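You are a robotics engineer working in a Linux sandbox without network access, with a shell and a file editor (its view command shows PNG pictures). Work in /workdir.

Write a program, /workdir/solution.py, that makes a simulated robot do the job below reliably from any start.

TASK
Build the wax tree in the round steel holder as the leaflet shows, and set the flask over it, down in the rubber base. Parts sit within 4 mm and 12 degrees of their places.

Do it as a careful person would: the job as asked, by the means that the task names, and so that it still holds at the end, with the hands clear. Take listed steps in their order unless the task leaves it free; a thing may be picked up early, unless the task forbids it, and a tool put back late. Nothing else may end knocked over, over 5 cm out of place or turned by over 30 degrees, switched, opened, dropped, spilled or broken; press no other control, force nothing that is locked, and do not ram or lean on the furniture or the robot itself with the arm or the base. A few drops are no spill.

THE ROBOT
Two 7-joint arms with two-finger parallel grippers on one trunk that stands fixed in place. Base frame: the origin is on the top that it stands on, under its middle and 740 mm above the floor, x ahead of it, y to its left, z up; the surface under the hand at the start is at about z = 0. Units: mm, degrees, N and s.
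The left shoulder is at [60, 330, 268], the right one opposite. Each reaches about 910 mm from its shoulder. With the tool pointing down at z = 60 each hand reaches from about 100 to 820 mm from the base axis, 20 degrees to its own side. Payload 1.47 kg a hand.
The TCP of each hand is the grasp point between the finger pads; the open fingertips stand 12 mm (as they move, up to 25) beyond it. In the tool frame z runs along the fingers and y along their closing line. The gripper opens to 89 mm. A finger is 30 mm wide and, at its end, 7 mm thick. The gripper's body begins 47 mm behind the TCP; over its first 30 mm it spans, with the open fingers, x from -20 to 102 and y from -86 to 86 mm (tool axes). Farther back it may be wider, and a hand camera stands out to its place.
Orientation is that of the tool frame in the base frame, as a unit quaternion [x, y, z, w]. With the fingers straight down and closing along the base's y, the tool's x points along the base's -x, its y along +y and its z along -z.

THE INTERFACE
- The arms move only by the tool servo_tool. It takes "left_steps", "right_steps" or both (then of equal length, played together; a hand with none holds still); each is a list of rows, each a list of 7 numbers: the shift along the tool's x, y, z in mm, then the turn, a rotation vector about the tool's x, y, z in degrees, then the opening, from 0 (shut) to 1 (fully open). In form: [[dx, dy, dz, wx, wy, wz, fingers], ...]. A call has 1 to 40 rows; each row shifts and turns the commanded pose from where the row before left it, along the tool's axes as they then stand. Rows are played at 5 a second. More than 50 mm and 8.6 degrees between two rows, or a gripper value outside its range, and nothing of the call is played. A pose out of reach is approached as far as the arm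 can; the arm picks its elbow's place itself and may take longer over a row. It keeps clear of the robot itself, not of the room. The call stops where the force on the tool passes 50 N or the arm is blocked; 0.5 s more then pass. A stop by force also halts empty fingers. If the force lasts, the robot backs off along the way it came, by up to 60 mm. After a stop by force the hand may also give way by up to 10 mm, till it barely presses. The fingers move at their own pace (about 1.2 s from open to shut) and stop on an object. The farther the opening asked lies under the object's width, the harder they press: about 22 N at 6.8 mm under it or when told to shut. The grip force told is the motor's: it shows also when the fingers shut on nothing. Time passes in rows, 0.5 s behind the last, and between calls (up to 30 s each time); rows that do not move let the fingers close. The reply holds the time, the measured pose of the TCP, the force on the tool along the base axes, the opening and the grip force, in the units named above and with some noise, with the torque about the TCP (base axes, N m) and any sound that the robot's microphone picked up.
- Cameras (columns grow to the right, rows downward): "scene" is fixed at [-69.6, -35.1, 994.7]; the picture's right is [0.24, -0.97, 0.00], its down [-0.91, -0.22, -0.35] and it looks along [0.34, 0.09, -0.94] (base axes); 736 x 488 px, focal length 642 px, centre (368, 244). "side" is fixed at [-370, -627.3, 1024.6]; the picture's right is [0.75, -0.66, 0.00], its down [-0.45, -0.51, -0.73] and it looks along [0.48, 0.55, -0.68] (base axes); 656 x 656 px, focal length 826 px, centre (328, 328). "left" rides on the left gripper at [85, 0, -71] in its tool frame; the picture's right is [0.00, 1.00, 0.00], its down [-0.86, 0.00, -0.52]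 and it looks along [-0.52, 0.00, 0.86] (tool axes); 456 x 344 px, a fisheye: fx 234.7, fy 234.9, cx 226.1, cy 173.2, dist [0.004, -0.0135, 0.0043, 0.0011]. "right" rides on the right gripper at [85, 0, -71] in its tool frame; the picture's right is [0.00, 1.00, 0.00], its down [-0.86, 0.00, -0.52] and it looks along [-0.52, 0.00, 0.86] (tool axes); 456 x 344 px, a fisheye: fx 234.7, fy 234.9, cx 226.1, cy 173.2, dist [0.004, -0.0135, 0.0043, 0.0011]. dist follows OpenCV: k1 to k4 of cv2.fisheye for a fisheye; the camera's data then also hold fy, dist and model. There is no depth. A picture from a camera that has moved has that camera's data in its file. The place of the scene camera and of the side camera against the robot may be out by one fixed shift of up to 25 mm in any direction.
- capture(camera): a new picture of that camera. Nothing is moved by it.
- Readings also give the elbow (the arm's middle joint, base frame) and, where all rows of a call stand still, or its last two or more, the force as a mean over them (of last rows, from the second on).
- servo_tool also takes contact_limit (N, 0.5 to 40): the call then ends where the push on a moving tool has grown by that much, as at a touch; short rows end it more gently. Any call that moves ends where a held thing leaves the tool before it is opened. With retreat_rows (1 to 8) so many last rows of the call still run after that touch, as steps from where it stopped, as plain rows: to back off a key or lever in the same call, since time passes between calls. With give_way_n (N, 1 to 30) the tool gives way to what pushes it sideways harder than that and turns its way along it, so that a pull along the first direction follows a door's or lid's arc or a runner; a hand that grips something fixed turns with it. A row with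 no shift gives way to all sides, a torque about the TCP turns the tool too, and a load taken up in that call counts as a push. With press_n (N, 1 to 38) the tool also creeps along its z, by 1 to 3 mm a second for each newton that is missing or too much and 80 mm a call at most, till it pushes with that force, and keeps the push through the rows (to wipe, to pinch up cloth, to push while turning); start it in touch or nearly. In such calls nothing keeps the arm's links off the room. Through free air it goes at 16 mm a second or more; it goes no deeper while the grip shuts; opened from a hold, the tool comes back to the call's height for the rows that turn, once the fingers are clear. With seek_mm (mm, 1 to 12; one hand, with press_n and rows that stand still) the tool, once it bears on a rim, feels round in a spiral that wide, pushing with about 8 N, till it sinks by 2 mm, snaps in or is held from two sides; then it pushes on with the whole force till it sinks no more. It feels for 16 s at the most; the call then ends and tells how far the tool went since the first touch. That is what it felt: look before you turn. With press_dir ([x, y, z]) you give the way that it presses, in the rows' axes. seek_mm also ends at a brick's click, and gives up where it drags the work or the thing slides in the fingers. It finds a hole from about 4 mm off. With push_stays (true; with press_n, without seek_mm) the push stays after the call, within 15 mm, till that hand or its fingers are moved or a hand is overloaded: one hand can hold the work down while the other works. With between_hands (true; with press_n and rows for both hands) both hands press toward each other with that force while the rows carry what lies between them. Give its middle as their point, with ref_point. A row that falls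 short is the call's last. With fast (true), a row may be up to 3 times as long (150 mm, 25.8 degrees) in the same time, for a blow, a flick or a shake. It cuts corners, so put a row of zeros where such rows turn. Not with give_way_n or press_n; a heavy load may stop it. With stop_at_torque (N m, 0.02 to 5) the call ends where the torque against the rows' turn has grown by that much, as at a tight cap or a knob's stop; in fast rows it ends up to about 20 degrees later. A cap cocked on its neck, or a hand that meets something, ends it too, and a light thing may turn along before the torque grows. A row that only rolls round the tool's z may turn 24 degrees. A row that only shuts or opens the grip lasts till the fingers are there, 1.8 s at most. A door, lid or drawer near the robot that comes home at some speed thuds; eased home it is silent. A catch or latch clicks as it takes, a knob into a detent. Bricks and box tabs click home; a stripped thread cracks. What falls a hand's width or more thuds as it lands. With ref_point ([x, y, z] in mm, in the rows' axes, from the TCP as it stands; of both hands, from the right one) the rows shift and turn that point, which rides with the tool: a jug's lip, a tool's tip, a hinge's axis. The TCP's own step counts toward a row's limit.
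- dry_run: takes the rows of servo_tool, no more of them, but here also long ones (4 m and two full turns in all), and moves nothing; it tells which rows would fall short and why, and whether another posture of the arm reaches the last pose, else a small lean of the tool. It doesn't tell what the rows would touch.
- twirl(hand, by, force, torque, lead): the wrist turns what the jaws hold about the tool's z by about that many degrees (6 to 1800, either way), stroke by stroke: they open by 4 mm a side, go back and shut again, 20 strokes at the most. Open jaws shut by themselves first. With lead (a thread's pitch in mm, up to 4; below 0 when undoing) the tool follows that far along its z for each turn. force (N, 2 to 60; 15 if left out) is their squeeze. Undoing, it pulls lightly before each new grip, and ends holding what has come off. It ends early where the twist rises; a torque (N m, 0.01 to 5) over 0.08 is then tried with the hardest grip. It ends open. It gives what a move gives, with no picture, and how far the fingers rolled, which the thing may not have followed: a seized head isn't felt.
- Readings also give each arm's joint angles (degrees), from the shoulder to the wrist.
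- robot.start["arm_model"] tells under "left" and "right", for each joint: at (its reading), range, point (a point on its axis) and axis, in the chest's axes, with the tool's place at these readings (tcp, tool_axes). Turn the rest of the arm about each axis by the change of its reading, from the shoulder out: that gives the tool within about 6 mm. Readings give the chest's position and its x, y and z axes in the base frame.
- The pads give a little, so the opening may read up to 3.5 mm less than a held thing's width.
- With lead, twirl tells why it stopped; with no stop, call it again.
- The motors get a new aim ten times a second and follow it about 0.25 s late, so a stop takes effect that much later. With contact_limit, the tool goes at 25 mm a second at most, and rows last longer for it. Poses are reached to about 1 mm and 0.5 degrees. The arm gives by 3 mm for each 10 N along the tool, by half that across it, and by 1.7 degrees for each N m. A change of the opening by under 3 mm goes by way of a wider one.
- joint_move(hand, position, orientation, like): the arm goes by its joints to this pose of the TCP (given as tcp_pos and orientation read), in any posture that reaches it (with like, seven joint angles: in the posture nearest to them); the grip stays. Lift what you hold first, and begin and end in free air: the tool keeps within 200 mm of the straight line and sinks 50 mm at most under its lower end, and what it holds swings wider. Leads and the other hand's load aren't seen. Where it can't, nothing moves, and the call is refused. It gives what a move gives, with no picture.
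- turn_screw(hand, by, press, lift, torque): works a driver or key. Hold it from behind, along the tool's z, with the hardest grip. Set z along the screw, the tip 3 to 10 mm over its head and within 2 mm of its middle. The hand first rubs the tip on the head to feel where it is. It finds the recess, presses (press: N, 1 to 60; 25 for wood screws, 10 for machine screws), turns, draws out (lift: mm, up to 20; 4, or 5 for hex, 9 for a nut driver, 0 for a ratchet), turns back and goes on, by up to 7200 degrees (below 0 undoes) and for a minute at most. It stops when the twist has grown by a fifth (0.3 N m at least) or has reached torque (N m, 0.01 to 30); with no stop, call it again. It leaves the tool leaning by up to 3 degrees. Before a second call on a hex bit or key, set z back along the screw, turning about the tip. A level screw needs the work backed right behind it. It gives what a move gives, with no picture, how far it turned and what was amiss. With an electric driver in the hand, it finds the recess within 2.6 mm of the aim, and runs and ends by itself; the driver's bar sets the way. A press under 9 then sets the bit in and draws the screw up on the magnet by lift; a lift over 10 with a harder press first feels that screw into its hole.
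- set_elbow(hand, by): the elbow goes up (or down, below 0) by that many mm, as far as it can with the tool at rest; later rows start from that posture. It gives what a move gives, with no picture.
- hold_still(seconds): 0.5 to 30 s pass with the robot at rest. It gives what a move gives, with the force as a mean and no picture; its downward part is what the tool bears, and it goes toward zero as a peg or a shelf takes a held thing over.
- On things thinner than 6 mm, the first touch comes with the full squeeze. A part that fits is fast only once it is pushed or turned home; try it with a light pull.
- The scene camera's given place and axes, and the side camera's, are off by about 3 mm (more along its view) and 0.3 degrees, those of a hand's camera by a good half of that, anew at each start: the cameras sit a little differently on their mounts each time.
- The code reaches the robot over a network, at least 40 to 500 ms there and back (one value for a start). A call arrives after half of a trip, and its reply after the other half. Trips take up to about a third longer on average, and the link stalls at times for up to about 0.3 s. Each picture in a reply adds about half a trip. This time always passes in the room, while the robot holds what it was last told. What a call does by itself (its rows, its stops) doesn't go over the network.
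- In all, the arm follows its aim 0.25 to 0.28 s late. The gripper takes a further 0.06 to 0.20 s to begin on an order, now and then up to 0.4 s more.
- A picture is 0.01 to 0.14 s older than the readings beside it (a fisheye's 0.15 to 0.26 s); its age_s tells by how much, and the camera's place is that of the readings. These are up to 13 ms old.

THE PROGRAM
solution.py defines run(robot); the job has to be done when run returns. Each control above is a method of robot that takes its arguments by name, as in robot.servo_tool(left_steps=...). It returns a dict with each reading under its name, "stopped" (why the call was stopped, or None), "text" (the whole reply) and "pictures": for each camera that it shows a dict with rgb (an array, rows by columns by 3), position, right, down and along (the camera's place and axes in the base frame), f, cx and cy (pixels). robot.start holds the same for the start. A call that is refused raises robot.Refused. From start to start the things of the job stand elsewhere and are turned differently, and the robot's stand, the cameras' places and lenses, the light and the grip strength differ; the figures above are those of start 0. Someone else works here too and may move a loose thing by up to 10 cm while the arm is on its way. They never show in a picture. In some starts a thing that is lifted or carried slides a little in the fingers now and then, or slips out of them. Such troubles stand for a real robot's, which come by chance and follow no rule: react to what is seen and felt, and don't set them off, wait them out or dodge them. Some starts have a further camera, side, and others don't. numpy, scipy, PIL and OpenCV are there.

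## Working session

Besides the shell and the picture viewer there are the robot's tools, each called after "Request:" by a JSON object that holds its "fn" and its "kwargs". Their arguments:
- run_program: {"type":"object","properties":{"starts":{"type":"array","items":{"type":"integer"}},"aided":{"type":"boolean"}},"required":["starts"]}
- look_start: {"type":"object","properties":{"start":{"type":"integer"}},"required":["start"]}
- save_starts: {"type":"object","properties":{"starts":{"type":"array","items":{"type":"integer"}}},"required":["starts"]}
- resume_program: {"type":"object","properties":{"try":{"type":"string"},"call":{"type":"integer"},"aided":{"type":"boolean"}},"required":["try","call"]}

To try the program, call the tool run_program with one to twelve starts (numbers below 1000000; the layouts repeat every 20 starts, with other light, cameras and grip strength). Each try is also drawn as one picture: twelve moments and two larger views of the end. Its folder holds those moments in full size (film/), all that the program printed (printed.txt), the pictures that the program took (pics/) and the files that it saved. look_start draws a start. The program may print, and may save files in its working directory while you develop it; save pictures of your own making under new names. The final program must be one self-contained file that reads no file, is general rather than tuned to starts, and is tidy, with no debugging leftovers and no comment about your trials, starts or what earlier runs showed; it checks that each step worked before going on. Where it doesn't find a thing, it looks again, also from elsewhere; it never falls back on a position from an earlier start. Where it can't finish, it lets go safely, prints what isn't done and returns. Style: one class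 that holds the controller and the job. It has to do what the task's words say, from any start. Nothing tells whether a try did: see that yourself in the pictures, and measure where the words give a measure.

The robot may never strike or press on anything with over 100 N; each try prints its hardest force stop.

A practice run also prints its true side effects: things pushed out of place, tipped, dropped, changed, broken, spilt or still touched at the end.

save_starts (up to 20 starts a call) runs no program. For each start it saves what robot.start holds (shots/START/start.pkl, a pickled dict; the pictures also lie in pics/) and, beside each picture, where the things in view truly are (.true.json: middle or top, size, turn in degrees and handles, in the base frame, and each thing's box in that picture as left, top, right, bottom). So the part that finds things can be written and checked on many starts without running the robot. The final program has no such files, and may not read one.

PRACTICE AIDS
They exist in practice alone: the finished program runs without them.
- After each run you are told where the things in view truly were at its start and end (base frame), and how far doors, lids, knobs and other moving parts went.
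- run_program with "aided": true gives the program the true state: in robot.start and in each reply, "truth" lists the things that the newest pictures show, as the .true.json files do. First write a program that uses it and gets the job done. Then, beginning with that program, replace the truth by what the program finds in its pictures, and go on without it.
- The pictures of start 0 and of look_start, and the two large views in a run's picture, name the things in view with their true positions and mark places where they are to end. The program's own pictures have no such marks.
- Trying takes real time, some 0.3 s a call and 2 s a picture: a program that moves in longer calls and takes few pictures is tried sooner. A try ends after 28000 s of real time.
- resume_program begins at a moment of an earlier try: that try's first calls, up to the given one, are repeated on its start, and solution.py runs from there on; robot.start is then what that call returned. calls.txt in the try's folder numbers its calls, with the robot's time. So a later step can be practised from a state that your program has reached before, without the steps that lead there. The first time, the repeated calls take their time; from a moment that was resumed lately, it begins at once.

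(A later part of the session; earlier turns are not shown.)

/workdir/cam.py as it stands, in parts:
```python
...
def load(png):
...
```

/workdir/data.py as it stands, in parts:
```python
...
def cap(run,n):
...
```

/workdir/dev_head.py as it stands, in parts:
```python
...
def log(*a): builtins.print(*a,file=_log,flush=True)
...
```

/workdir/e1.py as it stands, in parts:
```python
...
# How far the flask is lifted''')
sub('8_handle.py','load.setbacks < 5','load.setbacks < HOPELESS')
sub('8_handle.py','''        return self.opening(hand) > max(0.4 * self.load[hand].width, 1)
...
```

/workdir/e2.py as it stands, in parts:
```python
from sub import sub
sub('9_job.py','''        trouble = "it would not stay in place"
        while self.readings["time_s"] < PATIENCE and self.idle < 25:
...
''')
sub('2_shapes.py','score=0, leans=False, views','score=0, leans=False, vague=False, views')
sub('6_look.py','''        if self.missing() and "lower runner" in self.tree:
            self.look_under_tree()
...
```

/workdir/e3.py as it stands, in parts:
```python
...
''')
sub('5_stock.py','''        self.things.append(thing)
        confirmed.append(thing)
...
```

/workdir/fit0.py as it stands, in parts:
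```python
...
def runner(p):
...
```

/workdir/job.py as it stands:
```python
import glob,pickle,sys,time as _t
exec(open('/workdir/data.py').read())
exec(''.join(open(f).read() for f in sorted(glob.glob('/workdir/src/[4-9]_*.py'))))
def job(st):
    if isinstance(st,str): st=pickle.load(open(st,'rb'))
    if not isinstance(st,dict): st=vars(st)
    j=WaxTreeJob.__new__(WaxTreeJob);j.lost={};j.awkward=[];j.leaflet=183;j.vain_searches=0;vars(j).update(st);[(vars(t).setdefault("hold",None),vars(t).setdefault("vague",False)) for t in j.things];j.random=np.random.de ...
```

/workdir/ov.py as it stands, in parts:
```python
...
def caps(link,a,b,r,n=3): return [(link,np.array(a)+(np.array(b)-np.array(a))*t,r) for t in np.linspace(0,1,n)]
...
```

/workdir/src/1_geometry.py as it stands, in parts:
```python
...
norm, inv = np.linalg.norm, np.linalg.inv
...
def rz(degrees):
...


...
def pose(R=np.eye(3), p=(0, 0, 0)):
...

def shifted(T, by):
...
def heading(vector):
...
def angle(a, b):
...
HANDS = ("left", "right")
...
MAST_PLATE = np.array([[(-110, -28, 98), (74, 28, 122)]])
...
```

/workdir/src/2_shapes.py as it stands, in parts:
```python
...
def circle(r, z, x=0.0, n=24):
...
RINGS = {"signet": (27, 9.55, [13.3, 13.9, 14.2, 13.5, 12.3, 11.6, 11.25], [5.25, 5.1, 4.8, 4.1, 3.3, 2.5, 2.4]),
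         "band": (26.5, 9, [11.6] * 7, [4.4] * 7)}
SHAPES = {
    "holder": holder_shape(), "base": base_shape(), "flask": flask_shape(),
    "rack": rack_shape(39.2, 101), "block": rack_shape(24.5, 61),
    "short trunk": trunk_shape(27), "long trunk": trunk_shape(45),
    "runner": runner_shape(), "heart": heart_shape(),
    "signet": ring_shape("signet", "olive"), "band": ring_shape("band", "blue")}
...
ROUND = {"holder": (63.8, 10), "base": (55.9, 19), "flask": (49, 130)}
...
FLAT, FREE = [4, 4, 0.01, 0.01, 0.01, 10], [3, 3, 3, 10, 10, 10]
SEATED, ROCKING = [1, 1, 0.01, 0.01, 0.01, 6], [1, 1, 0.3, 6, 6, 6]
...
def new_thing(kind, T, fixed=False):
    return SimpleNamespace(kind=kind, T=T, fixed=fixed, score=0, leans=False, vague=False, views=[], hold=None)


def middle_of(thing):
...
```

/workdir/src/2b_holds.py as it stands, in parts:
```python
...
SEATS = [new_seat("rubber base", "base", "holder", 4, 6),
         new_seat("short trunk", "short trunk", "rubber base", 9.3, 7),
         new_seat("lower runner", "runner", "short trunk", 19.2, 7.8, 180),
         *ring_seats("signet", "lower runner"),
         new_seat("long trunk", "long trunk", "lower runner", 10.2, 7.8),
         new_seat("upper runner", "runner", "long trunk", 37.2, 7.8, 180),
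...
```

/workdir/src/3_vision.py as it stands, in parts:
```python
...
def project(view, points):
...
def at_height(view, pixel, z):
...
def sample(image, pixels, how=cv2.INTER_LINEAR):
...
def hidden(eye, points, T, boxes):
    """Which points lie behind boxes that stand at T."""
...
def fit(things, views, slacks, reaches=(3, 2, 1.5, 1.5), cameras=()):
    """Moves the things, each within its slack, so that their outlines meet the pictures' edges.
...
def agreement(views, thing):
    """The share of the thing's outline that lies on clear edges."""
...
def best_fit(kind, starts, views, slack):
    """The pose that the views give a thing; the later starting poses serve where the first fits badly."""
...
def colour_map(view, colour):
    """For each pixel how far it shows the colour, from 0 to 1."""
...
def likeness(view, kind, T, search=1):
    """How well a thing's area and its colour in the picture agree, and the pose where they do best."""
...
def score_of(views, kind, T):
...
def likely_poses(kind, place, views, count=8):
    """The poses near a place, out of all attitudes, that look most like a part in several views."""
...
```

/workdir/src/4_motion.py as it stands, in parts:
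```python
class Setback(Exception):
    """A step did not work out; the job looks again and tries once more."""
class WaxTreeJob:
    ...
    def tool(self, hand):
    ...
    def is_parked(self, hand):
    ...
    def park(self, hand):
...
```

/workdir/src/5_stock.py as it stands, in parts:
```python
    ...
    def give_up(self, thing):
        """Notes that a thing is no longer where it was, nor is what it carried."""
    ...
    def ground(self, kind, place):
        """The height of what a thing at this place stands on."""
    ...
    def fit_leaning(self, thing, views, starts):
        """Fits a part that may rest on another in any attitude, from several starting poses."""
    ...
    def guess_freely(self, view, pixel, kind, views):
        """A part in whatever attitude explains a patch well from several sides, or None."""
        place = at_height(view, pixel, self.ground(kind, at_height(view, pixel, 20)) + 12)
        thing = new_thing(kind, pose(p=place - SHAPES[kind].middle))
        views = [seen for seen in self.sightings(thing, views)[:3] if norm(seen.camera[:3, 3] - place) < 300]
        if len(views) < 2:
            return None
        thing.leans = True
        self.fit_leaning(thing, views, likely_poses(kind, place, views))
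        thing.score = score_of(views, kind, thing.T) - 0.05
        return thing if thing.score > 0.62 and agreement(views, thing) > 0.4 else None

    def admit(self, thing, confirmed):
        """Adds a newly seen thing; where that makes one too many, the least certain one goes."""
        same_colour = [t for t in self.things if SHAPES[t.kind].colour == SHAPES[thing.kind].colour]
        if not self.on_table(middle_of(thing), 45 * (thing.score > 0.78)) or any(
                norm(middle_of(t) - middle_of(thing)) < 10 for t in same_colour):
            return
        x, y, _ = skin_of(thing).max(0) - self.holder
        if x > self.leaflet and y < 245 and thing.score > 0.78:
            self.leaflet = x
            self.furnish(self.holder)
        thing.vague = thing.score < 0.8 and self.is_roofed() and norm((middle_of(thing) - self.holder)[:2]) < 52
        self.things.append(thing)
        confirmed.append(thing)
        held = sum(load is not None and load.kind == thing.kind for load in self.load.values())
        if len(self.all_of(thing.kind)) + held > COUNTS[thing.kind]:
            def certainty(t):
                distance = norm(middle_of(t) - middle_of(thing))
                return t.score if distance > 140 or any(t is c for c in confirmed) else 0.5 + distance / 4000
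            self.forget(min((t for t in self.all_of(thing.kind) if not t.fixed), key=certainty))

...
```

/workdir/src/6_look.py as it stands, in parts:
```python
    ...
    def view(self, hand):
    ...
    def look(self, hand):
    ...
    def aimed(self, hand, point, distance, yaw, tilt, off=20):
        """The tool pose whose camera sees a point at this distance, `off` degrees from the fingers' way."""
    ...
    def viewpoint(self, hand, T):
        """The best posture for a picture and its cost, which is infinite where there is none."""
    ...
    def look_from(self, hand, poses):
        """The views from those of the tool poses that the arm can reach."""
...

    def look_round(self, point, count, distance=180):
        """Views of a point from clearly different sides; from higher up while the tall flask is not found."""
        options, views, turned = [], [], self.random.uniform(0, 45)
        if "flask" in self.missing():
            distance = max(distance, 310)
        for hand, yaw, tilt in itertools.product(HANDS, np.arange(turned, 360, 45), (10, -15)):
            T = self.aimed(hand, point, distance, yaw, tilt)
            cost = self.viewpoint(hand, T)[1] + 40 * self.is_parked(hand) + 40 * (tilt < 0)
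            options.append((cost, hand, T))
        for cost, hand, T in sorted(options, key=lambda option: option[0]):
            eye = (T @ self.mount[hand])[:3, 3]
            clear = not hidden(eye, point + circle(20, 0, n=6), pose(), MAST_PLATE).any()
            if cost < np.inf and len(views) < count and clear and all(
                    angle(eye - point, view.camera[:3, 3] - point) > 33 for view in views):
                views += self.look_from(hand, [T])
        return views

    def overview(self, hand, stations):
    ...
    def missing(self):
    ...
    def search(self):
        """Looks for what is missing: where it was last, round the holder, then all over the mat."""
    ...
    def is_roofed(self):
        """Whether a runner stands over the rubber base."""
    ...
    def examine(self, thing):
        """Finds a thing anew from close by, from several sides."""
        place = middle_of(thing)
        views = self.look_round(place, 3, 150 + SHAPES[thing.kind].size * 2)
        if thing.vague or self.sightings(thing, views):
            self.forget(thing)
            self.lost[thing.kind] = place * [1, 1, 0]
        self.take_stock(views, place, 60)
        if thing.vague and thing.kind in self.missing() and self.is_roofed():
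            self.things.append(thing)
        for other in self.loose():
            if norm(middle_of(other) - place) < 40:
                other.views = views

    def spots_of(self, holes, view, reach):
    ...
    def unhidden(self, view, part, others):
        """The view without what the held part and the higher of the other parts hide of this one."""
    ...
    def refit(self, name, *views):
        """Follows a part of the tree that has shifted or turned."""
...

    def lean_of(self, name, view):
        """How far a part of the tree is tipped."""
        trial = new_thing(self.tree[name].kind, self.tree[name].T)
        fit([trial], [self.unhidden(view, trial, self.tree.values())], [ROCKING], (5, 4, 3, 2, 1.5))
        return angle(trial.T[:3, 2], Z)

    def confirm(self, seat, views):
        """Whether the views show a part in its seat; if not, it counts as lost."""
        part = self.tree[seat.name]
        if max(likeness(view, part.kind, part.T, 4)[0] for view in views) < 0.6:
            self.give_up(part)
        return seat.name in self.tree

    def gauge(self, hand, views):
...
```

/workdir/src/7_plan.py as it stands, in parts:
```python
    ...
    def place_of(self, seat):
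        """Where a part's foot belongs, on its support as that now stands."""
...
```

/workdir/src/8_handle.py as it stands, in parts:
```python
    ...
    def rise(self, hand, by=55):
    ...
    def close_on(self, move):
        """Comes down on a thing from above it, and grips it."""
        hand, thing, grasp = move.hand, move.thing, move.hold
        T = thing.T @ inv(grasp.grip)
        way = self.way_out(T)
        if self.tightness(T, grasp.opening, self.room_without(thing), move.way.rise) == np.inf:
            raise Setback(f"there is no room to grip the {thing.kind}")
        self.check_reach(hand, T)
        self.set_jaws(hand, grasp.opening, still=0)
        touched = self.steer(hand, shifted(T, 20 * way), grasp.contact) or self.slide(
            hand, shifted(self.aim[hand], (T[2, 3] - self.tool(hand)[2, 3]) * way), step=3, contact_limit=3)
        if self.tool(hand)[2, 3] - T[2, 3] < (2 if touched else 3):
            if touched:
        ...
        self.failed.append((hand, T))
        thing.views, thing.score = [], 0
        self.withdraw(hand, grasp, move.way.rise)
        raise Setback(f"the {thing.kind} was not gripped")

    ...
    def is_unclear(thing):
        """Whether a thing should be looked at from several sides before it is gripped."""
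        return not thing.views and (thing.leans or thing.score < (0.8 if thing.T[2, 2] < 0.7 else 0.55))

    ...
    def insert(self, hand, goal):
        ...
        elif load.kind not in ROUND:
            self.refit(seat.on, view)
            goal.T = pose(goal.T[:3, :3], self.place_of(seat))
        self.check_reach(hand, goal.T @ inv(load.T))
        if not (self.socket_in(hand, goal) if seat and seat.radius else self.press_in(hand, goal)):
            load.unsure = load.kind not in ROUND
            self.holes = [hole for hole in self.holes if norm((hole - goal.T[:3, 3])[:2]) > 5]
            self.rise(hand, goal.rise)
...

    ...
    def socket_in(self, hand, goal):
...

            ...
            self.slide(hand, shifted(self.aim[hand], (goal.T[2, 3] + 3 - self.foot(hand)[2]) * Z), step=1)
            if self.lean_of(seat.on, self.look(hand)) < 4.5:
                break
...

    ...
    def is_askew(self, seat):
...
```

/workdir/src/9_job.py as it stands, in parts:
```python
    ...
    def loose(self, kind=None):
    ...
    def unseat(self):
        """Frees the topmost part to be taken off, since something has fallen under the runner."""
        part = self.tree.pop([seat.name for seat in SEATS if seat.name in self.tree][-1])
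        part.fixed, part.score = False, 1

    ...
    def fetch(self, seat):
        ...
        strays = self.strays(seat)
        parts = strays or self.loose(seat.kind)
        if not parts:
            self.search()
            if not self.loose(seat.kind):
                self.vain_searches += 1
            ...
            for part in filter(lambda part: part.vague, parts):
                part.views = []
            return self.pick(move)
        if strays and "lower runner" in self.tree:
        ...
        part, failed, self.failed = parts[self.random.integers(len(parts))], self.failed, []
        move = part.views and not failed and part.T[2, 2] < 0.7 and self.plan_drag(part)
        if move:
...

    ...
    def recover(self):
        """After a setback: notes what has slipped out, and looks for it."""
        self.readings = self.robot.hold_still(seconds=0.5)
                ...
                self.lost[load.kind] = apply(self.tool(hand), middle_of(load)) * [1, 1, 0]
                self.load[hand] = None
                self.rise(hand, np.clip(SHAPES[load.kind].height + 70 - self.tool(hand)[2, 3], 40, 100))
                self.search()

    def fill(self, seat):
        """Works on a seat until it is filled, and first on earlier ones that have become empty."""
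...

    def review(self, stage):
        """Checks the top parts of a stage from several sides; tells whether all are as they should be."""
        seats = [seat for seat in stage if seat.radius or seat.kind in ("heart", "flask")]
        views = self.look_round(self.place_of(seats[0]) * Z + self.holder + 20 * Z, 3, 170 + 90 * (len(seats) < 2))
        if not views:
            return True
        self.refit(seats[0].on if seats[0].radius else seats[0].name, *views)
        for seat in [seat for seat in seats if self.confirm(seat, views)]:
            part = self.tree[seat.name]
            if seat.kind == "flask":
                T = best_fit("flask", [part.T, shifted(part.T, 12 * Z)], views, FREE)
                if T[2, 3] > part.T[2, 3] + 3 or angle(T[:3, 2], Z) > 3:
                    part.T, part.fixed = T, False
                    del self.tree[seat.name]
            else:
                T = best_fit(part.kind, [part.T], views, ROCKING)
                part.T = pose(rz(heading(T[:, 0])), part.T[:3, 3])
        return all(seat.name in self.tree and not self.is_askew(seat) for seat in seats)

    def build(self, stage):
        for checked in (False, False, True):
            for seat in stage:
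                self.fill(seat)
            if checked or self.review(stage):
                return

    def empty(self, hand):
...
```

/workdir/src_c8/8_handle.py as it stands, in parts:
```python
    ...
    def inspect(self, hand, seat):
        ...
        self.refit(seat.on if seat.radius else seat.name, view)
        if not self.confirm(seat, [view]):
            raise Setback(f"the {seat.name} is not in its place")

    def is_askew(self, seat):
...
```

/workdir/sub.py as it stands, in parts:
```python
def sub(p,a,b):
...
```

```bash
cd /workdir && python - <<'E'
import glob,re,collections,numpy as np
A=collections.defaultdict(list);low=[]
for f in sorted(glob.glob('runs/02[37]_*/log.txt')):
    for l in open(f):
        m=re.match(r' REFIT #(\d+) (.*?) \[.*agree ([\d.]+)',l)
        if m:
            A[m[2]].append(float(m[3]))
            if float(m[3])<0.4: low.append((f[5:-8],m[1],m[2],m[3]))
for k,v in A.items(): print(k,len(v),np.percentile(v,[0,2,10,50,90]).round(2))
for l in low: print(*l)
E
cat src/4_motion.py
```

```text
rubber base 38 [0.47 0.47 0.53 0.64 0.76]
short trunk 37 [0.   0.   0.15 0.54 0.71]
lower runner 188 [0.12 0.14 0.5  0.68 0.78]
long trunk 20 [0.   0.   0.   0.41 0.54]
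upper runner 134 [0.35 0.38 0.43 0.57 0.7 ]
heart 10 [0.49 0.49 0.49 0.56 0.7 ]
flask 20 [0.44 0.45 0.47 0.5  0.58]
023_start11 775 upper runner 0.39
023_start11 787 upper runner 0.35
023_start13 228 short trunk 0.34
023_start15 631 long trunk 0.38
023_start16 260 short trunk 0.04
023_start16 317 short trunk 0.38
023_start16 917 long trunk 0.33
023_start16 930 long trunk 0.00
023_start18 194 lower runner 0.13
023_start18 246 lower runner 0.13
023_start18 274 lower runner 0.14
023_start18 535 lower runner 0.12
023_start18 568 lower runner 0.14
023_start18 599 lower runner 0.14
023_start18 626 lower runner 0.15
023_start18 655 lower runner 0.15
023_start4 778 long trunk 0.31
023_start4 943 upper runner 0.38
023_start5 1077 upper runner 0.38
027_start1 179 short trunk 0.22
027_start1 886 long trunk 0.00
027_start12 173 short trunk 0.00
027_start13 616 lower runner 0.38
027_start13 675 long trunk 0.36
027_start14 154 short trunk 0.00
027_start14 635 long trunk 0.00
027_start14 833 upper runner 0.35
027_start17 654 long trunk 0.00
027_start17 810 upper runner 0.37
027_start3 155 short trunk 0.00
class Setback(Exception):
    """A step did not work out; the job looks again and tries once more."""


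class WaxTreeJob:
    # ------------------------------------------------------------ state and readings

    def __init__(self, robot):
        self.robot = robot
        self.readings = robot.start
        self.aim = {hand: self.tool(hand) for hand in HANDS}
        self.jaws = {hand: min(self.opening(hand), 89) for hand in HANDS}
        self.load, self.trail = {hand: None for hand in HANDS}, {hand: [] for hand in HANDS}
        self.mount = {hand: inv(self.tool(hand)) @ given_camera(robot.start["pictures"][hand])
                      for hand in HANDS}
        self.things, self.tree, self.holes, self.lost = [], {}, [], {}
        self.failed, self.awkward, self.vain_searches = [], [], 0
        self.holder, self.leaflet = np.array([290.0, -20, 0]), 183
        self.random = np.random.default_rng(0)
        self.furnish(None)

    def tool(self, hand):
        R = Rotation.from_quat(self.readings[hand + "_orientation"]).as_matrix()
        return pose(R, self.readings[hand + "_tcp_pos"])

    def joints(self, hand):
        return np.array(self.readings[hand + "_joint angles"], float)

    def opening(self, hand):
        return self.readings[hand + "_gripper_width"]

    # ------------------------------------------------------------ free room

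    def furnish(self, holder):
        """Sets up what stands fixed; until the holder is found, at its nearest possible place."""
        x, y = (225, -85) if holder is None else holder[:2]
        self.walls = np.array([x + 400, y + 553])
        slope = np.linspace(0, 1, 36)[:, None] * [165, 0, 262]
        edge = np.outer(np.arange(y - 760, y + (400 if holder is None else 245), 9.0), Y)
        leaflets = (edge[:, None] + slope).reshape(-1, 3) + (x + self.leaflet) * X
        side = 50 if holder is None else y
        neighbour = box_skin((x - 150, side - 560, 0), (x + 190, side - 345, 85), 10)
        mast = [turned_skin([(52, 0), (52, 100)], 6), box_skin(*MAST_PLATE[0], 6),
                turned_skin([(26, 120), (26, 900)], 20), box_skin((-300, 0, 120), (-40, 0, 900), 45)]
        feet = [turned_skin([(65, 0), (65, 14), (50, 14)], 6) + SHOULDER * [1, side, 0] for side in (1, -1)]
        self.fixed = np.concatenate([leaflets, neighbour, *mast, *feet])
        self.survey_room()

    def room_without(self, thing):
        return np.concatenate([self.fixed, *(skin_of(t) for t in self.things if t is not thing)])

    def survey_room(self):
        """Gathers the points that the arms must keep clear of."""
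        self.room = self.room_without(None)
        self.tall = cKDTree(self.room[self.room[:, 2] > 48])

    def arm_gaps(self, hand, q, other, opening):
        """The spare room of an arm in each posture, with the other arm in the given one."""
        C = forward(hand, q)[1]
        arm = (LINK > 0) & (LINK < 6)
        room = self.tall.query(C[:, arm], distance_upper_bound=120)[0]
        room = np.minimum(room, C[:, arm, 2] - 45) - RADIUS[arm]
        walls = (self.walls - C[:, LINK > 0, :2]).min(2) - WALL_RADIUS[LINK > 0]
        rear = C[:, LINK > 4, 0] + 170
        i, j = np.nonzero((LINK - LINK[:, None] > 2) & (LINK[:, None] < 4))
        itself = norm(C[:, i] - C[:, j], axis=2) - RADIUS[i] - RADIUS[j] - 6 * (LINK[i] > 0) * (LINK[j] == 6)
        itself -= FINGERS[j] * max(0, 0.65 * (opening - 28))
        D = forward(OTHER[hand], other)[1][0]
        apart = norm(C[:, 5:, None] - D, axis=3) - RADIUS[5:, None] - RADIUS - 30 * (LINK > 0)
        return np.min([room.min(1) - 8, walls.min(1), rear.min(1), itself.min(1), apart.min((1, 2))], axis=0)

    @staticmethod
    def hand_gaps(T, boxes, points):
        """The spare room of boxes that ride on a tool pose, against points and the table."""
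        tips = apply(T, corners(boxes))
        low, high = tips.min((0, 1)) - 25, tips.max((0, 1)) + 25
        near = points[((points > low) & (points < high)).all(1)]
        return np.minimum(box_gaps(boxes, apply(inv(T), near)), tips[..., 2].min(1))

    def postures(self, hand, T, opening):
        """The free postures for a tool pose and what each costs, the best first."""
        q = inverse(hand, T)
        cost = 0.1 * (np.maximum(0, abs(q - EASY) - EASY_SPAN) ** 2).sum(1)
        cost += 0.1 * np.maximum(0, abs(q[:, 0] + q[:, 2]) - 115) ** 2
        cost += abs(q) @ [0.1, 0, 0.2, 0, 0.3, 0, 0] + 0.3 * abs(q - self.joints(hand)).max(1)
        q, cost = q[cost < 400], cost[cost < 400]
        if not len(q):
            return q, cost
        gap = self.arm_gaps(hand, q, PARKED, opening)
        cost += 3 * np.maximum(0, 25 - gap) + 0.3 * max(0, MIRROR[hand][1, 1] * T[1, 3] - 120)
        order = [k for k in np.argsort(cost) if gap[k] > 0]
        return q[order], cost[order]

    @staticmethod
    def posture_near(hand, T, like):
        q = inverse(hand, T, spare=2)
        if len(q):
            best = q[norm(q - like, axis=1).argmin()]
            return best if abs(best - like).max() < 45 else None
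        return None

    # ------------------------------------------------------------ long moves

    def carried_boxes(self, hand):
        boxes, load = hand_boxes(self.opening(hand)), self.load[hand]
        if load is None:
            return boxes
        return np.concatenate([boxes, bounds(skin_of(load))])

    def spare_room(self, hand, q):
        """For each posture in turn: the room above things not yet seen, for the arm, and for the hand."""
        boxes, tools = self.carried_boxes(hand), forward(hand, q)[0]
        floor = 150 if "flask" in self.missing() else 60
        above = (tools[:, 2, :3] @ corners(boxes).reshape(-1, 3).T).min(1) + tools[:, 2, 3] - floor
        gaps = self.arm_gaps(hand, q, self.joints(OTHER[hand]), self.opening(hand))
        for T, height, gap in zip(tools, above, gaps):
            yield height, gap, self.hand_gaps(T, boxes, self.room).min() - 20

    def advance_to(self, hand, a, b, ends):
        """The farthest free posture on the straight way from a to b; less room is asked near the ends."""
        length = norm(np.diff(forward(hand, np.linspace(a, b, 9))[1], axis=0), axis=2).max(1).sum()
        q = np.linspace(a, b, int(length / 18) + 3)
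        away = norm(forward(hand, q)[1][:, None, LINK == 6] - ends.centres[:, LINK == 6], axis=3).max(2)
        asked = np.minimum(0, (ends.gaps + away[..., None] / 10 - 2).min(1))
        for k, gaps in enumerate(self.spare_room(hand, q)):
            if (gaps < asked[k]).any():
                return q[max(0, k - 2)]
        return b

    def waypoints(self, hand, trees):
        """Postures for two trees to grow towards in turn: over their roots first, then at random."""
        roots = [tree[0][0] for tree in trees]
        for lift, root in itertools.product((45, 110, 190), roots):
            yield self.posture_near(hand, shifted(forward(hand, root)[0][0], lift * Z), root)
        for q in (PARKED, *self.trail[hand][-3:]):
            yield from (q, q)
        for tree in 250 * trees:
            mixed = np.choose(self.random.integers(3, size=7), [*roots, PARKED])
            centre = tree[self.random.integers(len(tree))][-1] if self.random.random() < 0.6 else mixed
            yield np.clip(self.random.normal(centre, self.random.uniform(8, 35)), LOW + 5, HIGH - 5)

    def route(self, hand, goal):
        """Postures that lead freely from the present one to the goal, or None."""
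        both = np.array([self.joints(hand), goal])
        ends = SimpleNamespace(centres=forward(hand, both)[1], gaps=np.array(list(self.spare_room(hand, both))))

        def grow(tree, target):
            branch = min(tree, key=lambda way: norm(way[-1] - target))
            q = self.advance_to(hand, branch[-1], target, ends)
            if q is target or abs(q - branch[-1]).max() > 2:
                tree.append([*branch, q])
                return q
            return None

        trees = [[both[0]]], [[goal]]
        for k, target in enumerate(itertools.chain([both[0]], self.waypoints(hand, trees))):
            reached = None if target is None else grow(trees[1 - k % 2], target)
            if reached is not None and grow(trees[k % 2], reached) is reached:
                return self.shortened(hand, trees[0][-1] + trees[1][-1][-2::-1], ends)
        return None

    def shortened(self, hand, way, ends):
        """The postures of a way without the first and those that can be passed by."""
        if len(way) == 1:
            return []
        for k in range(len(way) - 1, 0, -1):
            if k == 1 or self.advance_to(hand, way[0], way[k], ends) is way[k]:
                return [way[k], *self.shortened(hand, way[k:], ends)]

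    def follow_route(self, hand, way):
        if way is None:
            raise Setback(f"there is no free way for the {hand} arm")
        for q in way:
            self.trail[hand].append(self.joints(hand))
            self.swing(hand, self.joints(hand), q)

    def swing(self, hand, a, b):
        """One leg by the joints, halved until it is near a straight line and the robot accepts it."""
        T = forward(hand, np.linspace(a, b, 13))[0]
        P = T[:, :3, 3]
        bow = norm(P - np.linspace(P[0], P[-1], 13), axis=1).max()
        if bow < 50 and P[:, 2].min() > min(P[0, 2], P[-1, 2]) - 35:
            with contextlib.suppress(self.robot.Refused):
                self.readings = self.robot.joint_move(
                    hand=hand, position=P[-1].tolist(), like=b.tolist(),
                    orientation=Rotation.from_matrix(T[-1, :3, :3]).as_quat().tolist())
                self.aim[hand] = self.tool(hand) if self.readings["stopped"] else T[-1]
                if self.readings["stopped"]:
                    raise Setback(f"the {hand} arm was stopped on its way")
                return
        if abs(a - b).max() > 16:
            self.swing(hand, a, (a + b) / 2)
            self.swing(hand, (a + b) / 2, b)
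        elif self.slide(hand, T[-1]) or not alike(self.tool(hand), T[-1], 5, 3):
            raise Setback(f"the {hand} arm refused a move")

    def travel(self, hand, goal, then=()):
        """Goes to a posture. The other arm makes way for it and for the postures to follow."""
        other = OTHER[hand]
        room = self.arm_gaps(hand, np.array([goal, *then]), self.joints(other), 0).min()
        way = self.route(hand, goal) if room > 0 or self.is_parked(other) else None
        if way is None and not self.is_parked(other):
            self.park(other)
            way = self.route(hand, goal)
        try:
            self.follow_route(hand, way)
        except Setback:
            self.failed.append((hand, forward(hand, [goal, *then][-1])[0][0]))
            raise

    def is_parked(self, hand):
        return abs(self.joints(hand) - PARKED).max() < 3

    def park(self, hand):
        if not self.is_parked(hand):
            self.follow_route(hand, self.route(hand, PARKED))

    # ------------------------------------------------------------ short moves

    def rows(self, hand, start, T, step):
        spin, shift = turn_vector(start[:3, :3].T @ T[:3, :3]), T[:3, 3] - start[:3, 3]
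        n = int(min(36, max(1, np.ceil(norm(shift) / step), np.ceil(norm(spin) / 8))))
        return [[*((start[:3, :3] @ turn(spin * k / n)).T @ shift / n).tolist(),
                 *(spin / n).tolist(), float(self.jaws[hand] / 89)] for k in range(n)]

    def slide(self, hand, T, step=20, still=0, **options):
        """A straight move; tells whether it was stopped on the way."""
        rows = self.rows(hand, self.aim[hand], T, step)
        rows += [[0] * 6 + rows[-1][6:]] * still
        self.readings = self.robot.servo_tool(**{hand + "_steps": rows}, **options)
        stopped = bool(self.readings["stopped"])
        astray = norm(self.tool(hand)[:3, 3] - T[:3, 3]) > 3
        self.aim[hand] = self.tool(hand) if stopped or astray else T
        return stopped

    def steer(self, hand, T, point):
        """A careful straight move, corrected for where a point of the tool frame has come to be."""
        if self.slide(hand, T, step=10, contact_limit=4):
            return True
        for _ in range(3):
            error = apply(T, point) - apply(self.tool(hand), point)
            if norm(error[:2]) > 0.6:
                self.slide(hand, shifted(self.aim[hand], error * [0.5, 0.5, 0]))
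        return False

    def press(self, hand, force, shift, **options):
        """Keeps a push straight down while the hand shifts or feels round."""
        start = self.aim[hand]
        rows = self.rows(hand, start, shifted(start, shift), 3)
        self.readings = self.robot.servo_tool(**{hand + "_steps": rows + [[0] * 6 + rows[-1][6:]] * 4}, **options,
                                              press_n=force, press_dir=(-start[2, :3]).tolist())
        self.aim[hand] = self.tool(hand)

    def set_jaws(self, hand, opening, still=1):
        self.jaws[hand] = float(np.clip(opening, 0, 89))
        self.slide(hand, self.aim[hand], still=still)
```

```bash
cd /workdir && cp -r src src_c10 && cat data.py | head -60 && python - <<'E'
exec(open('/workdir/job.py').read())
V=[cap('028_start19',n) for n in (301,304,307)]
j=job(V[0].state)
p=j.tree['lower runner']
print('agree',[round(agreement([v],p),2) for v in V],[round(likeness(v,'runner',p.T,4)[0],2) for v in V])
j.refit('lower runner',*V)
print('agree',[round(agreement([v],p),2) for v in V],[round(likeness(v,'runner',p.T,4)[0],2) for v in V],[j.lean_of('lower runner',v) for v in V])
for z in (12,25,40,55):
  t0=_t.time();place=at_height(V[0],project(V[0],np.array([238,33,40.])),z)
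  th=new_thing('runner',pose(p=place));th.leans=True
  j.fit_leaning(th,V,likely_poses('runner',place,V))
  print(z,middle_of(th).round(1),angle(th.T[:3,2],Z),agreement(V,th),score_of(V,'runner',th.T),_t.time()-t0)
E
```

```text
import glob,pickle,sys,time as _t
exec(''.join(open(f).read() for f in sorted(glob.glob('/workdir/src/[123]_*.py'))))
np.set_printoptions(precision=2,suppress=True,linewidth=200)
CAM=pose(ry(-31.3)@rz(90),[85,0,-71])
KIND={'rubber sprue base':'base','short wax trunk':'short trunk','long wax trunk':'long trunk','wax runner':'runner','green signet pattern':'signet','blue band pattern':'band','purple heart pattern':'heart'}
def folder(s): return glob.glob('/workdir/runs/00[89]_start%d'%s)[0]
def load_views(s):
    V=[];TT=[]
    for f in sorted(glob.glob(folder(s)+'/cap*.pkl')):
        o=pickle.load(open(f,'rb'))
        for t in o['truth'] or []:
            if not any(u['name']==t['name'] and np.linalg.norm(np.subtract(u['centre'],t['centre']))<3 for u in TT): TT.append(t)
        for h,p in o['pictures'].items():
            if h in HANDS:
                v=make_view(p,h,given_camera(p),[]);e=o.get('extra');v.tool=pose(Rotation.from_quat(e[h+'_orientation']).as_matrix(),e[h+'_tcp_pos']) if e else v.camera@inv(CAM);v.camera=v.tool@CAM if e else v.camera;v.screens=[(v.tool,hand_boxes(89)[:9])];v.rgb=p['rgb'];V.append(v)
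    return V,TT
def true_pose(t):
    k=KIND[t['name']];c=np.array(t['centre'],float);y=t['yaw'];S=SHAPES[k]
    R=rz(y-90) if k=='runner' else rz(y)
    if k=='signet': R=R@rx(t['tilt'])
    P=S.points@R.T;lo,hi=P.min(0),P.max(0)
    if k=='runner':
        P=S.points@rz(-90).T;return k,pose(R,c-rz(y)@((P.min(0)+P.max(0))/2))
    return k,pose(R,c-R@((S.points.min(0)+S.points.max(0))/2))
def crop(v,P,mm=30,out=260,img=None):
    P=np.array(P,float);e=v.camera[:3,3];w=P-e;d=norm(w);w/=d
    r=v.camera[:3,0];r=r-w*(r@w);r/=norm(r);dn=np.cross(w,r)
    g=(np.arange(out)-out/2+.5)*2*mm/out
    uv=project(v,P+g[None,:,None]*r+g[:,None,None]*dn).astype(np.float32)
    im=cv2.remap(v.rgb[...,::-1].copy() if img is None else img,uv[...,0],uv[...,1],cv2.INTER_CUBIC)
    im=np.clip((im/255.)**.75*255,0,255).astype(np.uint8)
    def pr(Q):
        Q=np.asarray(Q,float)-e;s=d/(Q@w);return np.stack([(Q@r)*s,(Q@dn)*s],-1)*out/2/mm+out/2-.5
    return np.ascontiguousarray(im),pr
def drawn(v,items,out=260,mm=None,at=None):
    S=SHAPES[items[0][0]];im,pr=crop(v,apply(items[0][1],S.middle) if at is None else at,mm or S.size*1.15,out)
    for k,T in items:
        P=outline(v,SHAPES[k],T)[0]
        for u in pr(apply(T,P)): cv2.circle(im,tuple(int(a) for a in np.round(u)),1,(0,255,255),-1)
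    return im
def sheet(ims,n=6,name='/workdir/v/l.png'):
    ims=list(ims)
    while len(ims)%n: ims.append(ims[0]*0)
    cv2.imwrite(name,np.vstack([np.hstack(ims[i:i+n]) for i in range(0,len(ims),n)]))
def label(im,t): cv2.putText(im,t,(3,13),0,.45,(255,255,255),1,cv2.LINE_AA);return im
exec(open('/workdir/src/2b_holds.py').read())
def cap(run,n):
    o=pickle.load(open('/workdir/runs/%s/cap%04d.pkl'%(run,n),'rb'));e=o['extra'];r=e['readings'];(h,p),=o['pictures'].items()
    tool={k:pose(Rotation.from_quat(r[k+'_orientation']).as_matrix(),r[k+'_tcp_pos']) for k in HANDS}
    v=make_view(p,h,tool[h]@e['mount'][h],[(tool[k],hand_boxes(r[k+'_gripper_width'])[:9 if k==h else None]) for k in HANDS]);v.rgb=p['rgb'];v.tool=tool;v.state=SimpleNamespace(**e);v.truth=o['truth'];v.n=n
    return v
agree [np.float64(0.15), np.float64(0.21), np.float64(0.32)] [0.76, 0.82, 0.83]
agree [np.float64(0.22), np.float64(0.29), np.float64(0.35)] [0.78, 0.81, 0.83] [np.float64(23.14231073502239), np.float64(23.41117913388513), np.float64(22.74225682130719)]
12 [244.8  36.9  29.6] 73.42246488490073 0.23719691235957172 0.7942261695861816 2.960869550704956
25 [238.1  30.3  41.3] 23.756160460313403 0.7426019611012596 0.8984628319740295 3.019218921661377
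40 [238.   30.3  41.3] 23.65788144636381 0.7430613736441871 0.8982042272885641 3.747337818145752
55 [238.1  30.3  41.3] 23.700325615956906 0.7433141353291622 0.8982508579889933 3.5516934394836426
```

```bash
cd /workdir && cat > e5.py <<'E'
from sub import sub
sub('6_look.py','''    def look_round(self, point, count, distance=180):
        """Views of a point from clearly different sides; from higher up while the tall flask is not found."""
        options, views, turned = [], [], self.random.uniform(0, 45)
        if "flask" in self.missing():
            distance = max(distance, 310)
        for hand, yaw, tilt in itertools.product(HANDS, np.arange(turned, 360, 45), (10, -15)):
            T = self.aimed(hand, point, distance, yaw, tilt)
            cost = self.viewpoint(hand, T)[1] + 40 * self.is_parked(hand) + 40 * (tilt < 0)
            options.append((cost, hand, T))
        for cost, hand, T in sorted(options, key=lambda option: option[0]):
            eye = (T @ self.mount[hand])[:3, 3]
            clear = not hidden(eye, point + circle(20, 0, n=6), pose(), MAST_PLATE).any()
            if cost < np.inf and len(views) < count and clear and all(
                    angle(eye - point, view.camera[:3, 3] - point) > 33 for view in views):
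                views += self.look_from(hand, [T])
        return views
''','''    def outlooks(self, point, distance, tilts, off):
        """The tool poses from which an empty hand sees a point, the easiest first."""
        options, hands = [], [hand for hand in HANDS if not self.load[hand]]
        for hand, yaw, tilt in itertools.product(hands, np.arange(self.random.uniform(0, 45), 360, 45), tilts):
            T = self.aimed(hand, point, distance, yaw, tilt, off)
            cost = self.viewpoint(hand, T)[1] + 40 * self.is_parked(hand) + 40 * (tilt < 0)
            eye = (T @ self.mount[hand])[:3, 3]
            if cost < np.inf and not hidden(eye, point + circle(20, 0, n=6), pose(), MAST_PLATE).any():
                options.append((cost, hand, T, eye))
        return sorted(options, key=lambda option: option[0])

    def look_round(self, point, count, distance=180):
        """Views of a point from clearly different sides; from higher up while the tall flask is not found."""
        views, distance = [], max(distance, 310 * ("flask" in self.missing()))
        for farther, tilts, off, wanted in ((0, (10, -15), 20, count), (50, (25, 0, -25), 38, min(count, 2))):
            for _, hand, T, eye in self.outlooks(point, distance + farther, tilts, off) if len(views) < wanted else ():
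                if len(views) < wanted and all(angle(eye - point, view.camera[:3, 3] - point) > 33 for view in views):
                    views += self.look_from(hand, [T])
        return views
''')
sub('6_look.py','''    def lean_of(self, name, view):
        """How far a part of the tree is tipped."""
        trial = new_thing(self.tree[name].kind, self.tree[name].T)
        fit([trial], [self.unhidden(view, trial, self.tree.values())], [ROCKING], (5, 4, 3, 2, 1.5))
        return angle(trial.T[:3, 2], Z)

    def confirm(self, seat, views):
        """Whether the views show a part in its seat; if not, it counts as lost."""
        part = self.tree[seat.name]
        if max(likeness(view, part.kind, part.T, 4)[0] for view in views) < 0.6:
            self.give_up(part)
        return seat.name in self.tree
''','''    def stance(self, name, *views):
        """How far a part of the tree is tipped, and how well the views then agree with it."""
        trial = new_thing(self.tree[name].kind, self.tree[name].T)
        views = [self.unhidden(view, trial, self.tree.values()) for view in views]
        fit([trial], views, [ROCKING], (5, 4, 3, 2, 1.5))
        return angle(trial.T[:3, 2], Z), agreement(views, trial)

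    def confirm(self, seat, views):
        """Whether the views show a part standing in its seat; if not, it counts as lost."""
        part = self.tree[seat.name]
        lean, edges = (0, 1) if part.kind in (*ROUND, *RINGS) else self.stance(seat.name, *views)
        if lean > 13 or edges < 0.25 or max(likeness(view, part.kind, part.T, 4)[0] for view in views) < 0.6:
            self.give_up(part)
        return seat.name in self.tree
''')
E
python e5.py && cat > t76.py <<'E'
exec(open('/workdir/job.py').read())
import re
# stance of the tree's top parts at reviews, inspections and insertions of earlier runs
from collections import defaultdict
R=defaultdict(list)
for f in sorted(glob.glob('/workdir/runs/02[37]_*/log.txt')):
    run=f.split('/')[-2];caps=[];
    if run in('027_start19',): continue
    for l in open(f):
        m=re.match(r' +#(\d+) capture',l)
        if m: caps.append(int(m[1]))
        if l.startswith('REVIEW') and 'flask' not in l and '[]' not in l:
            V=[cap(run,n) for n in caps[-3:]];j=job(V[-1].state)
            seats=[s for s in SEATS if s.name in j.tree];k=max([0]+[k for k,s in enumerate(seats) if s.kind in('runner','flask')])
            j.refit(seats[k].name,*V)
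            out=[(s.name,*np.round(j.stance(s.name,*V),2),round(max(likeness(v,s.kind,j.tree[s.name].T,4)[0] for v in V),2)) for s in seats[k:] if s.kind not in(*ROUND,*RINGS)]
            print(run,caps[-1],[tuple(map(str,o)) for o in out],[round(max(likeness(v,s.kind,j.tree[s.name].T,4)[0] for v in V),2) for s in seats[:k] if s.radius])
E
python t76.py
```

```text
023_start11 584 [('lower runner', '1.0', '0.55', '0.87')] []
023_start11 855 [('upper runner', '2.23', '0.54', '0.67'), ('heart', '1.68', '0.64', '0.96')] [0.78, 0.57, 0.63, 0.69, 0.58]
023_start15 589 [('lower runner', '0.68', '0.55', '0.86')] []
023_start15 832 [('upper runner', '0.12', '0.57', '0.71'), ('heart', '1.24', '0.6', '0.96')] [0.75, 0.69, 0.68, 0.58, 0.46]
023_start16 891 [('lower runner', '3.02', '0.47', '0.85')] []
023_start16 1335 [('upper runner', '2.61', '0.49', '0.69'), ('heart', '2.18', '0.53', '0.96')] [0.67, 0.66, 0.64, 0.71, 0.76]
023_start4 737 [('lower runner', '0.92', '0.51', '0.84')] []
023_start4 993 [('upper runner', '1.55', '0.52', '0.7'), ('heart', '1.12', '0.64', '0.96')] [0.64, 0.51, 0.63, 0.77, 0.69]
023_start5 831 [('lower runner', '1.1', '0.55', '0.87')] []
023_start5 1077 [('upper runner', '2.7', '0.4', '0.67'), ('heart', '0.75', '0.53', '0.96')] [0.78, 0.51, 0.62, 0.72, 0.61]
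027_start1 850 [('lower runner', '0.45', '0.56', '0.87')] []
027_start1 1106 [('upper runner', '1.28', '0.5', '0.7'), ('heart', '2.64', '0.65', '0.95')] [0.7, 0.77, 0.75, 0.63, 0.66]
027_start13 616 [('lower runner', '3.8', '0.41', '0.84')] []
027_start13 882 [('upper runner', '1.25', '0.52', '0.71'), ('heart', '4.8', '0.61', '0.95')] [0.71, 0.66, 0.65, 0.58, 0.68]
027_start14 595 [('lower runner', '0.84', '0.49', '0.85')] []
027_start14 833 [('upper runner', '2.82', '0.36', '0.71'), ('heart', '4.23', '0.48', '0.95')] [0.73, 0.76, 0.45, 0.67, 0.74]
027_start17 617 [('lower runner', '3.03', '0.45', '0.84')] []
027_start17 863 [('upper runner', '0.59', '0.55', '0.68'), ('heart', '4.81', '0.5', '0.97')] [0.73, 0.71, 0.57, 0.69, 0.61]
027_start3 654 [('lower runner', '0.57', '0.55', '0.85')] []
027_start3 913 [('upper runner', '2.23', '0.49', '0.67'), ('heart', '1.0', '0.5', '0.96')] [0.67, 0.6, 0.57, 0.76, 0.76]
```

```bash
cd /workdir && cat > e5.py <<'E'
from sub import sub
sub('6_look.py','''        lean, edges = (0, 1) if part.kind in (*ROUND, *RINGS) else self.stance(seat.name, *views)
        if lean > 13 or edges < 0.25 or max(likeness(view, part.kind, part.T, 4)[0] for view in views) < 0.6:
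            self.give_up(part)
        return seat.name in self.tree
''','''        lean, edges = (0, 1) if part.kind in (*ROUND, *RINGS) else self.stance(seat.name, *views)
        seen = max(likeness(view, part.kind, part.T, 4)[0] for view in views)
        if lean > 13 or edges < 0.24 or seen < (0.55 if seat in self.top_seats() else 0.3):
            self.give_up(part)
        return seat.name in self.tree

    def top_seats(self):
        """The filled seats that lie open to view: those from the flask or the highest runner on."""
        seats = [seat for seat in SEATS if seat.name in self.tree]
        return seats[max([0] + [k for k, seat in enumerate(seats) if seat.kind in ("runner", "flask")]):]
''')
sub('6_look.py','''        for other in self.loose():
            if norm(middle_of(other) - place) < 40:
                other.views = views
''','''        for other in self.loose():
            if norm(middle_of(other) - place) < 40:
                other.views, other.examined = views, True
''')
sub('2_shapes.py','''    return SimpleNamespace(kind=kind, T=T, fixed=fixed, score=0, leans=False, vague=False, views=[], hold=None)
''','''    return SimpleNamespace(kind=kind, T=T, fixed=fixed, score=0, leans=False, vague=False, examined=False,
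                           views=[], hold=None)
''')
sub('8_handle.py','''        return not thing.views and (''','''        return not thing.examined and (''')
sub('8_handle.py','''        thing.views, thing.score = [], 0
''','''        thing.views, thing.examined, thing.score = [], False, 0
''')
sub('8_handle.py','''            if self.lean_of(seat.on, self.look(hand)) < 4.5:''','''            if self.stance(seat.on, self.look(hand))[0] < 4.5:''')
sub('8_handle.py','''        part = self.tree[seat.name]
        if part.kind not in (*ROUND, *RINGS) and (agreement([view], part) < 0.22 or self.lean_of(seat.name, view) > 13):
            self.give_up(part)
        if seat.name not in self.tree or not self.confirm(seat, [view]):
            raise Setback''','''        if not self.confirm(seat, [view]):
            self.shaken = True
            raise Setback''')
sub('8_handle.py','''            self.refit(seat.on, view)
            goal.T = pose(goal.T[:3, :3], self.place_of(seat))
''','''            self.refit(seat.on, view)
            if self.tree[seat.on].kind == "runner" and not load.setbacks and self.is_tipped(seat.on, view):
                self.shaken = True
                raise Setback(f"the {seat.on} does not stand as it did")
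            goal.T = pose(goal.T[:3, :3], self.place_of(seat))
''')
sub('8_handle.py','''            load.unsure = load.kind not in ROUND
''','''            load.unsure, self.shaken = load.kind not in ROUND, bool(seat) and load.setbacks > 0
''')
sub('6_look.py','''    def confirm(self, seat, views):''','''    def is_tipped(self, name, *views):
        lean, edges = self.stance(name, *views)
        return lean > 13 or edges < 0.28

    def confirm(self, seat, views):''')
sub('6_look.py','''        lean, edges = (0, 1) if part.kind in (*ROUND, *RINGS) else self.stance(seat.name, *views)
        seen = max(likeness(view, part.kind, part.T, 4)[0] for view in views)
        if lean > 13 or edges < 0.24 or seen < (0.55 if seat in self.top_seats() else 0.3):
''','''        seen = max(likeness(view, part.kind, part.T, 4)[0] for view in views)
        if seen < (0.55 if seat in self.top_seats() else 0.3) or (
                part.kind not in (*ROUND, *RINGS) and self.is_tipped(seat.name, *views)):
''')
sub('4_motion.py','''        self.failed, self.awkward, self.vain_searches = [], [], 0
''','''        self.failed, self.awkward, self.vain_searches, self.shaken = [], [], 0, False
''')
sub('5_stock.py','''        place = at_height(view, pixel, self.ground(kind, at_height(view, pixel, 20)) + 12)
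        thing = new_thing(kind, pose(p=place - SHAPES[kind].middle))
''','''        place = at_height(view, pixel, self.ground(kind, at_height(view, pixel, 20)) + 12)
        aloft = [at_height(view, pixel, z) for z in (40, 65, 90)]
        colour = SHAPES[kind].colour
        place = max([place, *(p for p in aloft if norm((p - self.holder)[:2]) < 50)], key=lambda p: sum(
            sample(colour_map(seen, colour), project(seen, p + circle(10, 0)[None])).mean() for seen in views))
        thing = new_thing(kind, pose(p=place - SHAPES[kind].middle))
''')
sub('5_stock.py','''        thing.vague = thing.score < 0.8 and self.is_roofed() and norm((middle_of(thing) - self.holder)[:2]) < 52
''','''        x, y, z = middle_of(thing) - self.holder
        thing.vague = thing.score < 0.8 and self.is_roofed() and np.hypot(x, y) < 52 and z < 32
''')
sub('9_job.py','''        """Frees the topmost part to be taken off, since something has fallen under the runner."""
        part = self.tree.pop([seat.name for seat in SEATS if seat.name in self.tree][-1])
''','''        """Frees the topmost part to be taken off, since there is work to do under it."""
        part = self.tree.pop(self.top_seats()[-1].name)
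''')
sub('9_job.py','''        parts = strays or self.loose(seat.kind)
        if not parts:''','''        parts = strays or self.loose(seat.kind)
        if not strays and any(s.name in self.tree and not s.radius for s in SEATS[SEATS.index(seat):]):
            return self.unseat()
        if not parts:''')
sub('9_job.py','''                part.views = []
''','''                part.examined = False
''')
sub('9_job.py','''        move = part.views and not failed''','''        move = part.examined and not failed''')
sub('9_job.py','''        """After a setback: notes what has slipped out, and looks for it."""''','''        """After a setback: notes what has slipped out, checks the tree if that may have suffered, and searches."""''')
sub('9_job.py','''                self.load[hand] = None
                self.rise(hand, np.clip(SHAPES[load.kind].height + 70 - self.tool(hand)[2, 3], 40, 100))
                self.search()
''','''                self.load[hand], self.shaken = None, True
                self.rise(hand, np.clip(SHAPES[load.kind].height + 70 - self.tool(hand)[2, 3], 40, 100))
        if self.shaken:
            self.shaken = False
            self.review()
            self.search()
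''')
sub('9_job.py','''    def review(self, stage):
        """Checks the top parts of a stage from several sides; tells whether all are as they should be."""
        seats = [seat for seat in stage if seat.radius or seat.kind in ("heart", "flask")]
        views = self.look_round(self.place_of(seats[0]) * Z + self.holder + 20 * Z, 3, 170 + 90 * (len(seats) < 2))
        if not views:
            return True
        self.refit(seats[0].on if seats[0].radius else seats[0].name, *views)
        for seat in [seat for seat in seats if self.confirm(seat, views)]:
            part = self.tree[seat.name]
            if seat.kind == "flask":
                T = best_fit("flask", [part.T, shifted(part.T, 12 * Z)], views, FREE)
                if T[2, 3] > part.T[2, 3] + 3 or angle(T[:3, 2], Z) > 3:
                    part.T, part.fixed = T, False
                    del self.tree[seat.name]
            else:
                T = best_fit(part.kind, [part.T], views, ROCKING)
                part.T = pose(rz(heading(T[:, 0])), part.T[:3, 3])
        return all(seat.name in self.tree and not self.is_askew(seat) for seat in seats)

    def build(self, stage):
        for checked in (False, False, True):
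            for seat in stage:
                self.fill(seat)
            if checked or self.review(stage):
                return
''','''    def review(self):
        """Checks the tree from several sides: what is out of its seat is loose again, what has turned is noted."""
        seats = self.top_seats()
        for hand in filter(self.load.get, HANDS):
            self.park(hand)
        first = self.tree[seats[0].name] if seats else None
        views = first and self.look_round(first.T[:3, 3] + 20 * Z, 3, 260 if first.kind == "flask" else 170)
        if not views:
            return
        self.refit(seats[0].name, *views)
        covered_rings = [seat for seat in SEATS if seat.radius and seat not in seats and first.kind != "flask"]
        for seat in seats + covered_rings:
            part = self.tree.get(seat.name)
            if not part or not self.confirm(seat, views):
                continue
            if seat.kind == "flask":
                T = best_fit("flask", [part.T, shifted(part.T, 12 * Z)], views, FREE)
                if T[2, 3] > part.T[2, 3] + 3 or angle(T[:3, 2], Z) > 3:
                    part.T, part.fixed = T, False
                    del self.tree[seat.name]
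            elif seat in seats and seat.kind in (*RINGS, "heart"):
                T = best_fit(part.kind, [part.T], views, ROCKING)
                part.T = pose(rz(heading(T[:, 0])), part.T[:3, 3])

    def build(self, stage):
        for checked in (False, False, True):
            for seat in stage:
                self.fill(seat)
            if checked:
                return
            self.review()
            self.search()
            if all(seat.name in self.tree for seat in SEATS[:SEATS.index(stage[-1]) + 1]) and not any(
                    map(self.is_askew, stage)):
                return
''')
E
python e5.py && grep -n "lean_of\|review" src/*.py dev_head.py
```

```text
src/9_job.py:83:            self.review()
src/9_job.py:103:    def review(self):
src/9_job.py:133:            self.review()
dev_head.py:54:_hook('lean_of',None,lambda j,r,c,n,v:log(' LEAN #%d %.1f'%(j.robot.n,r)))
dev_head.py:66:_hook('review',None,lambda j,r,c,st:log('REVIEW #%d'%j.robot.n,r,[(s.name,round(j.yaw_error(s,j.tree[s.name].T))) for s in st if s.name in j.tree and s.yaw is not None]))
dev_head.py:89:        rv=j.review;j.review=lambda st:len(st)!=full[[g[0] is st[0] for g in STAGES].index(True)] or rv(st)
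```

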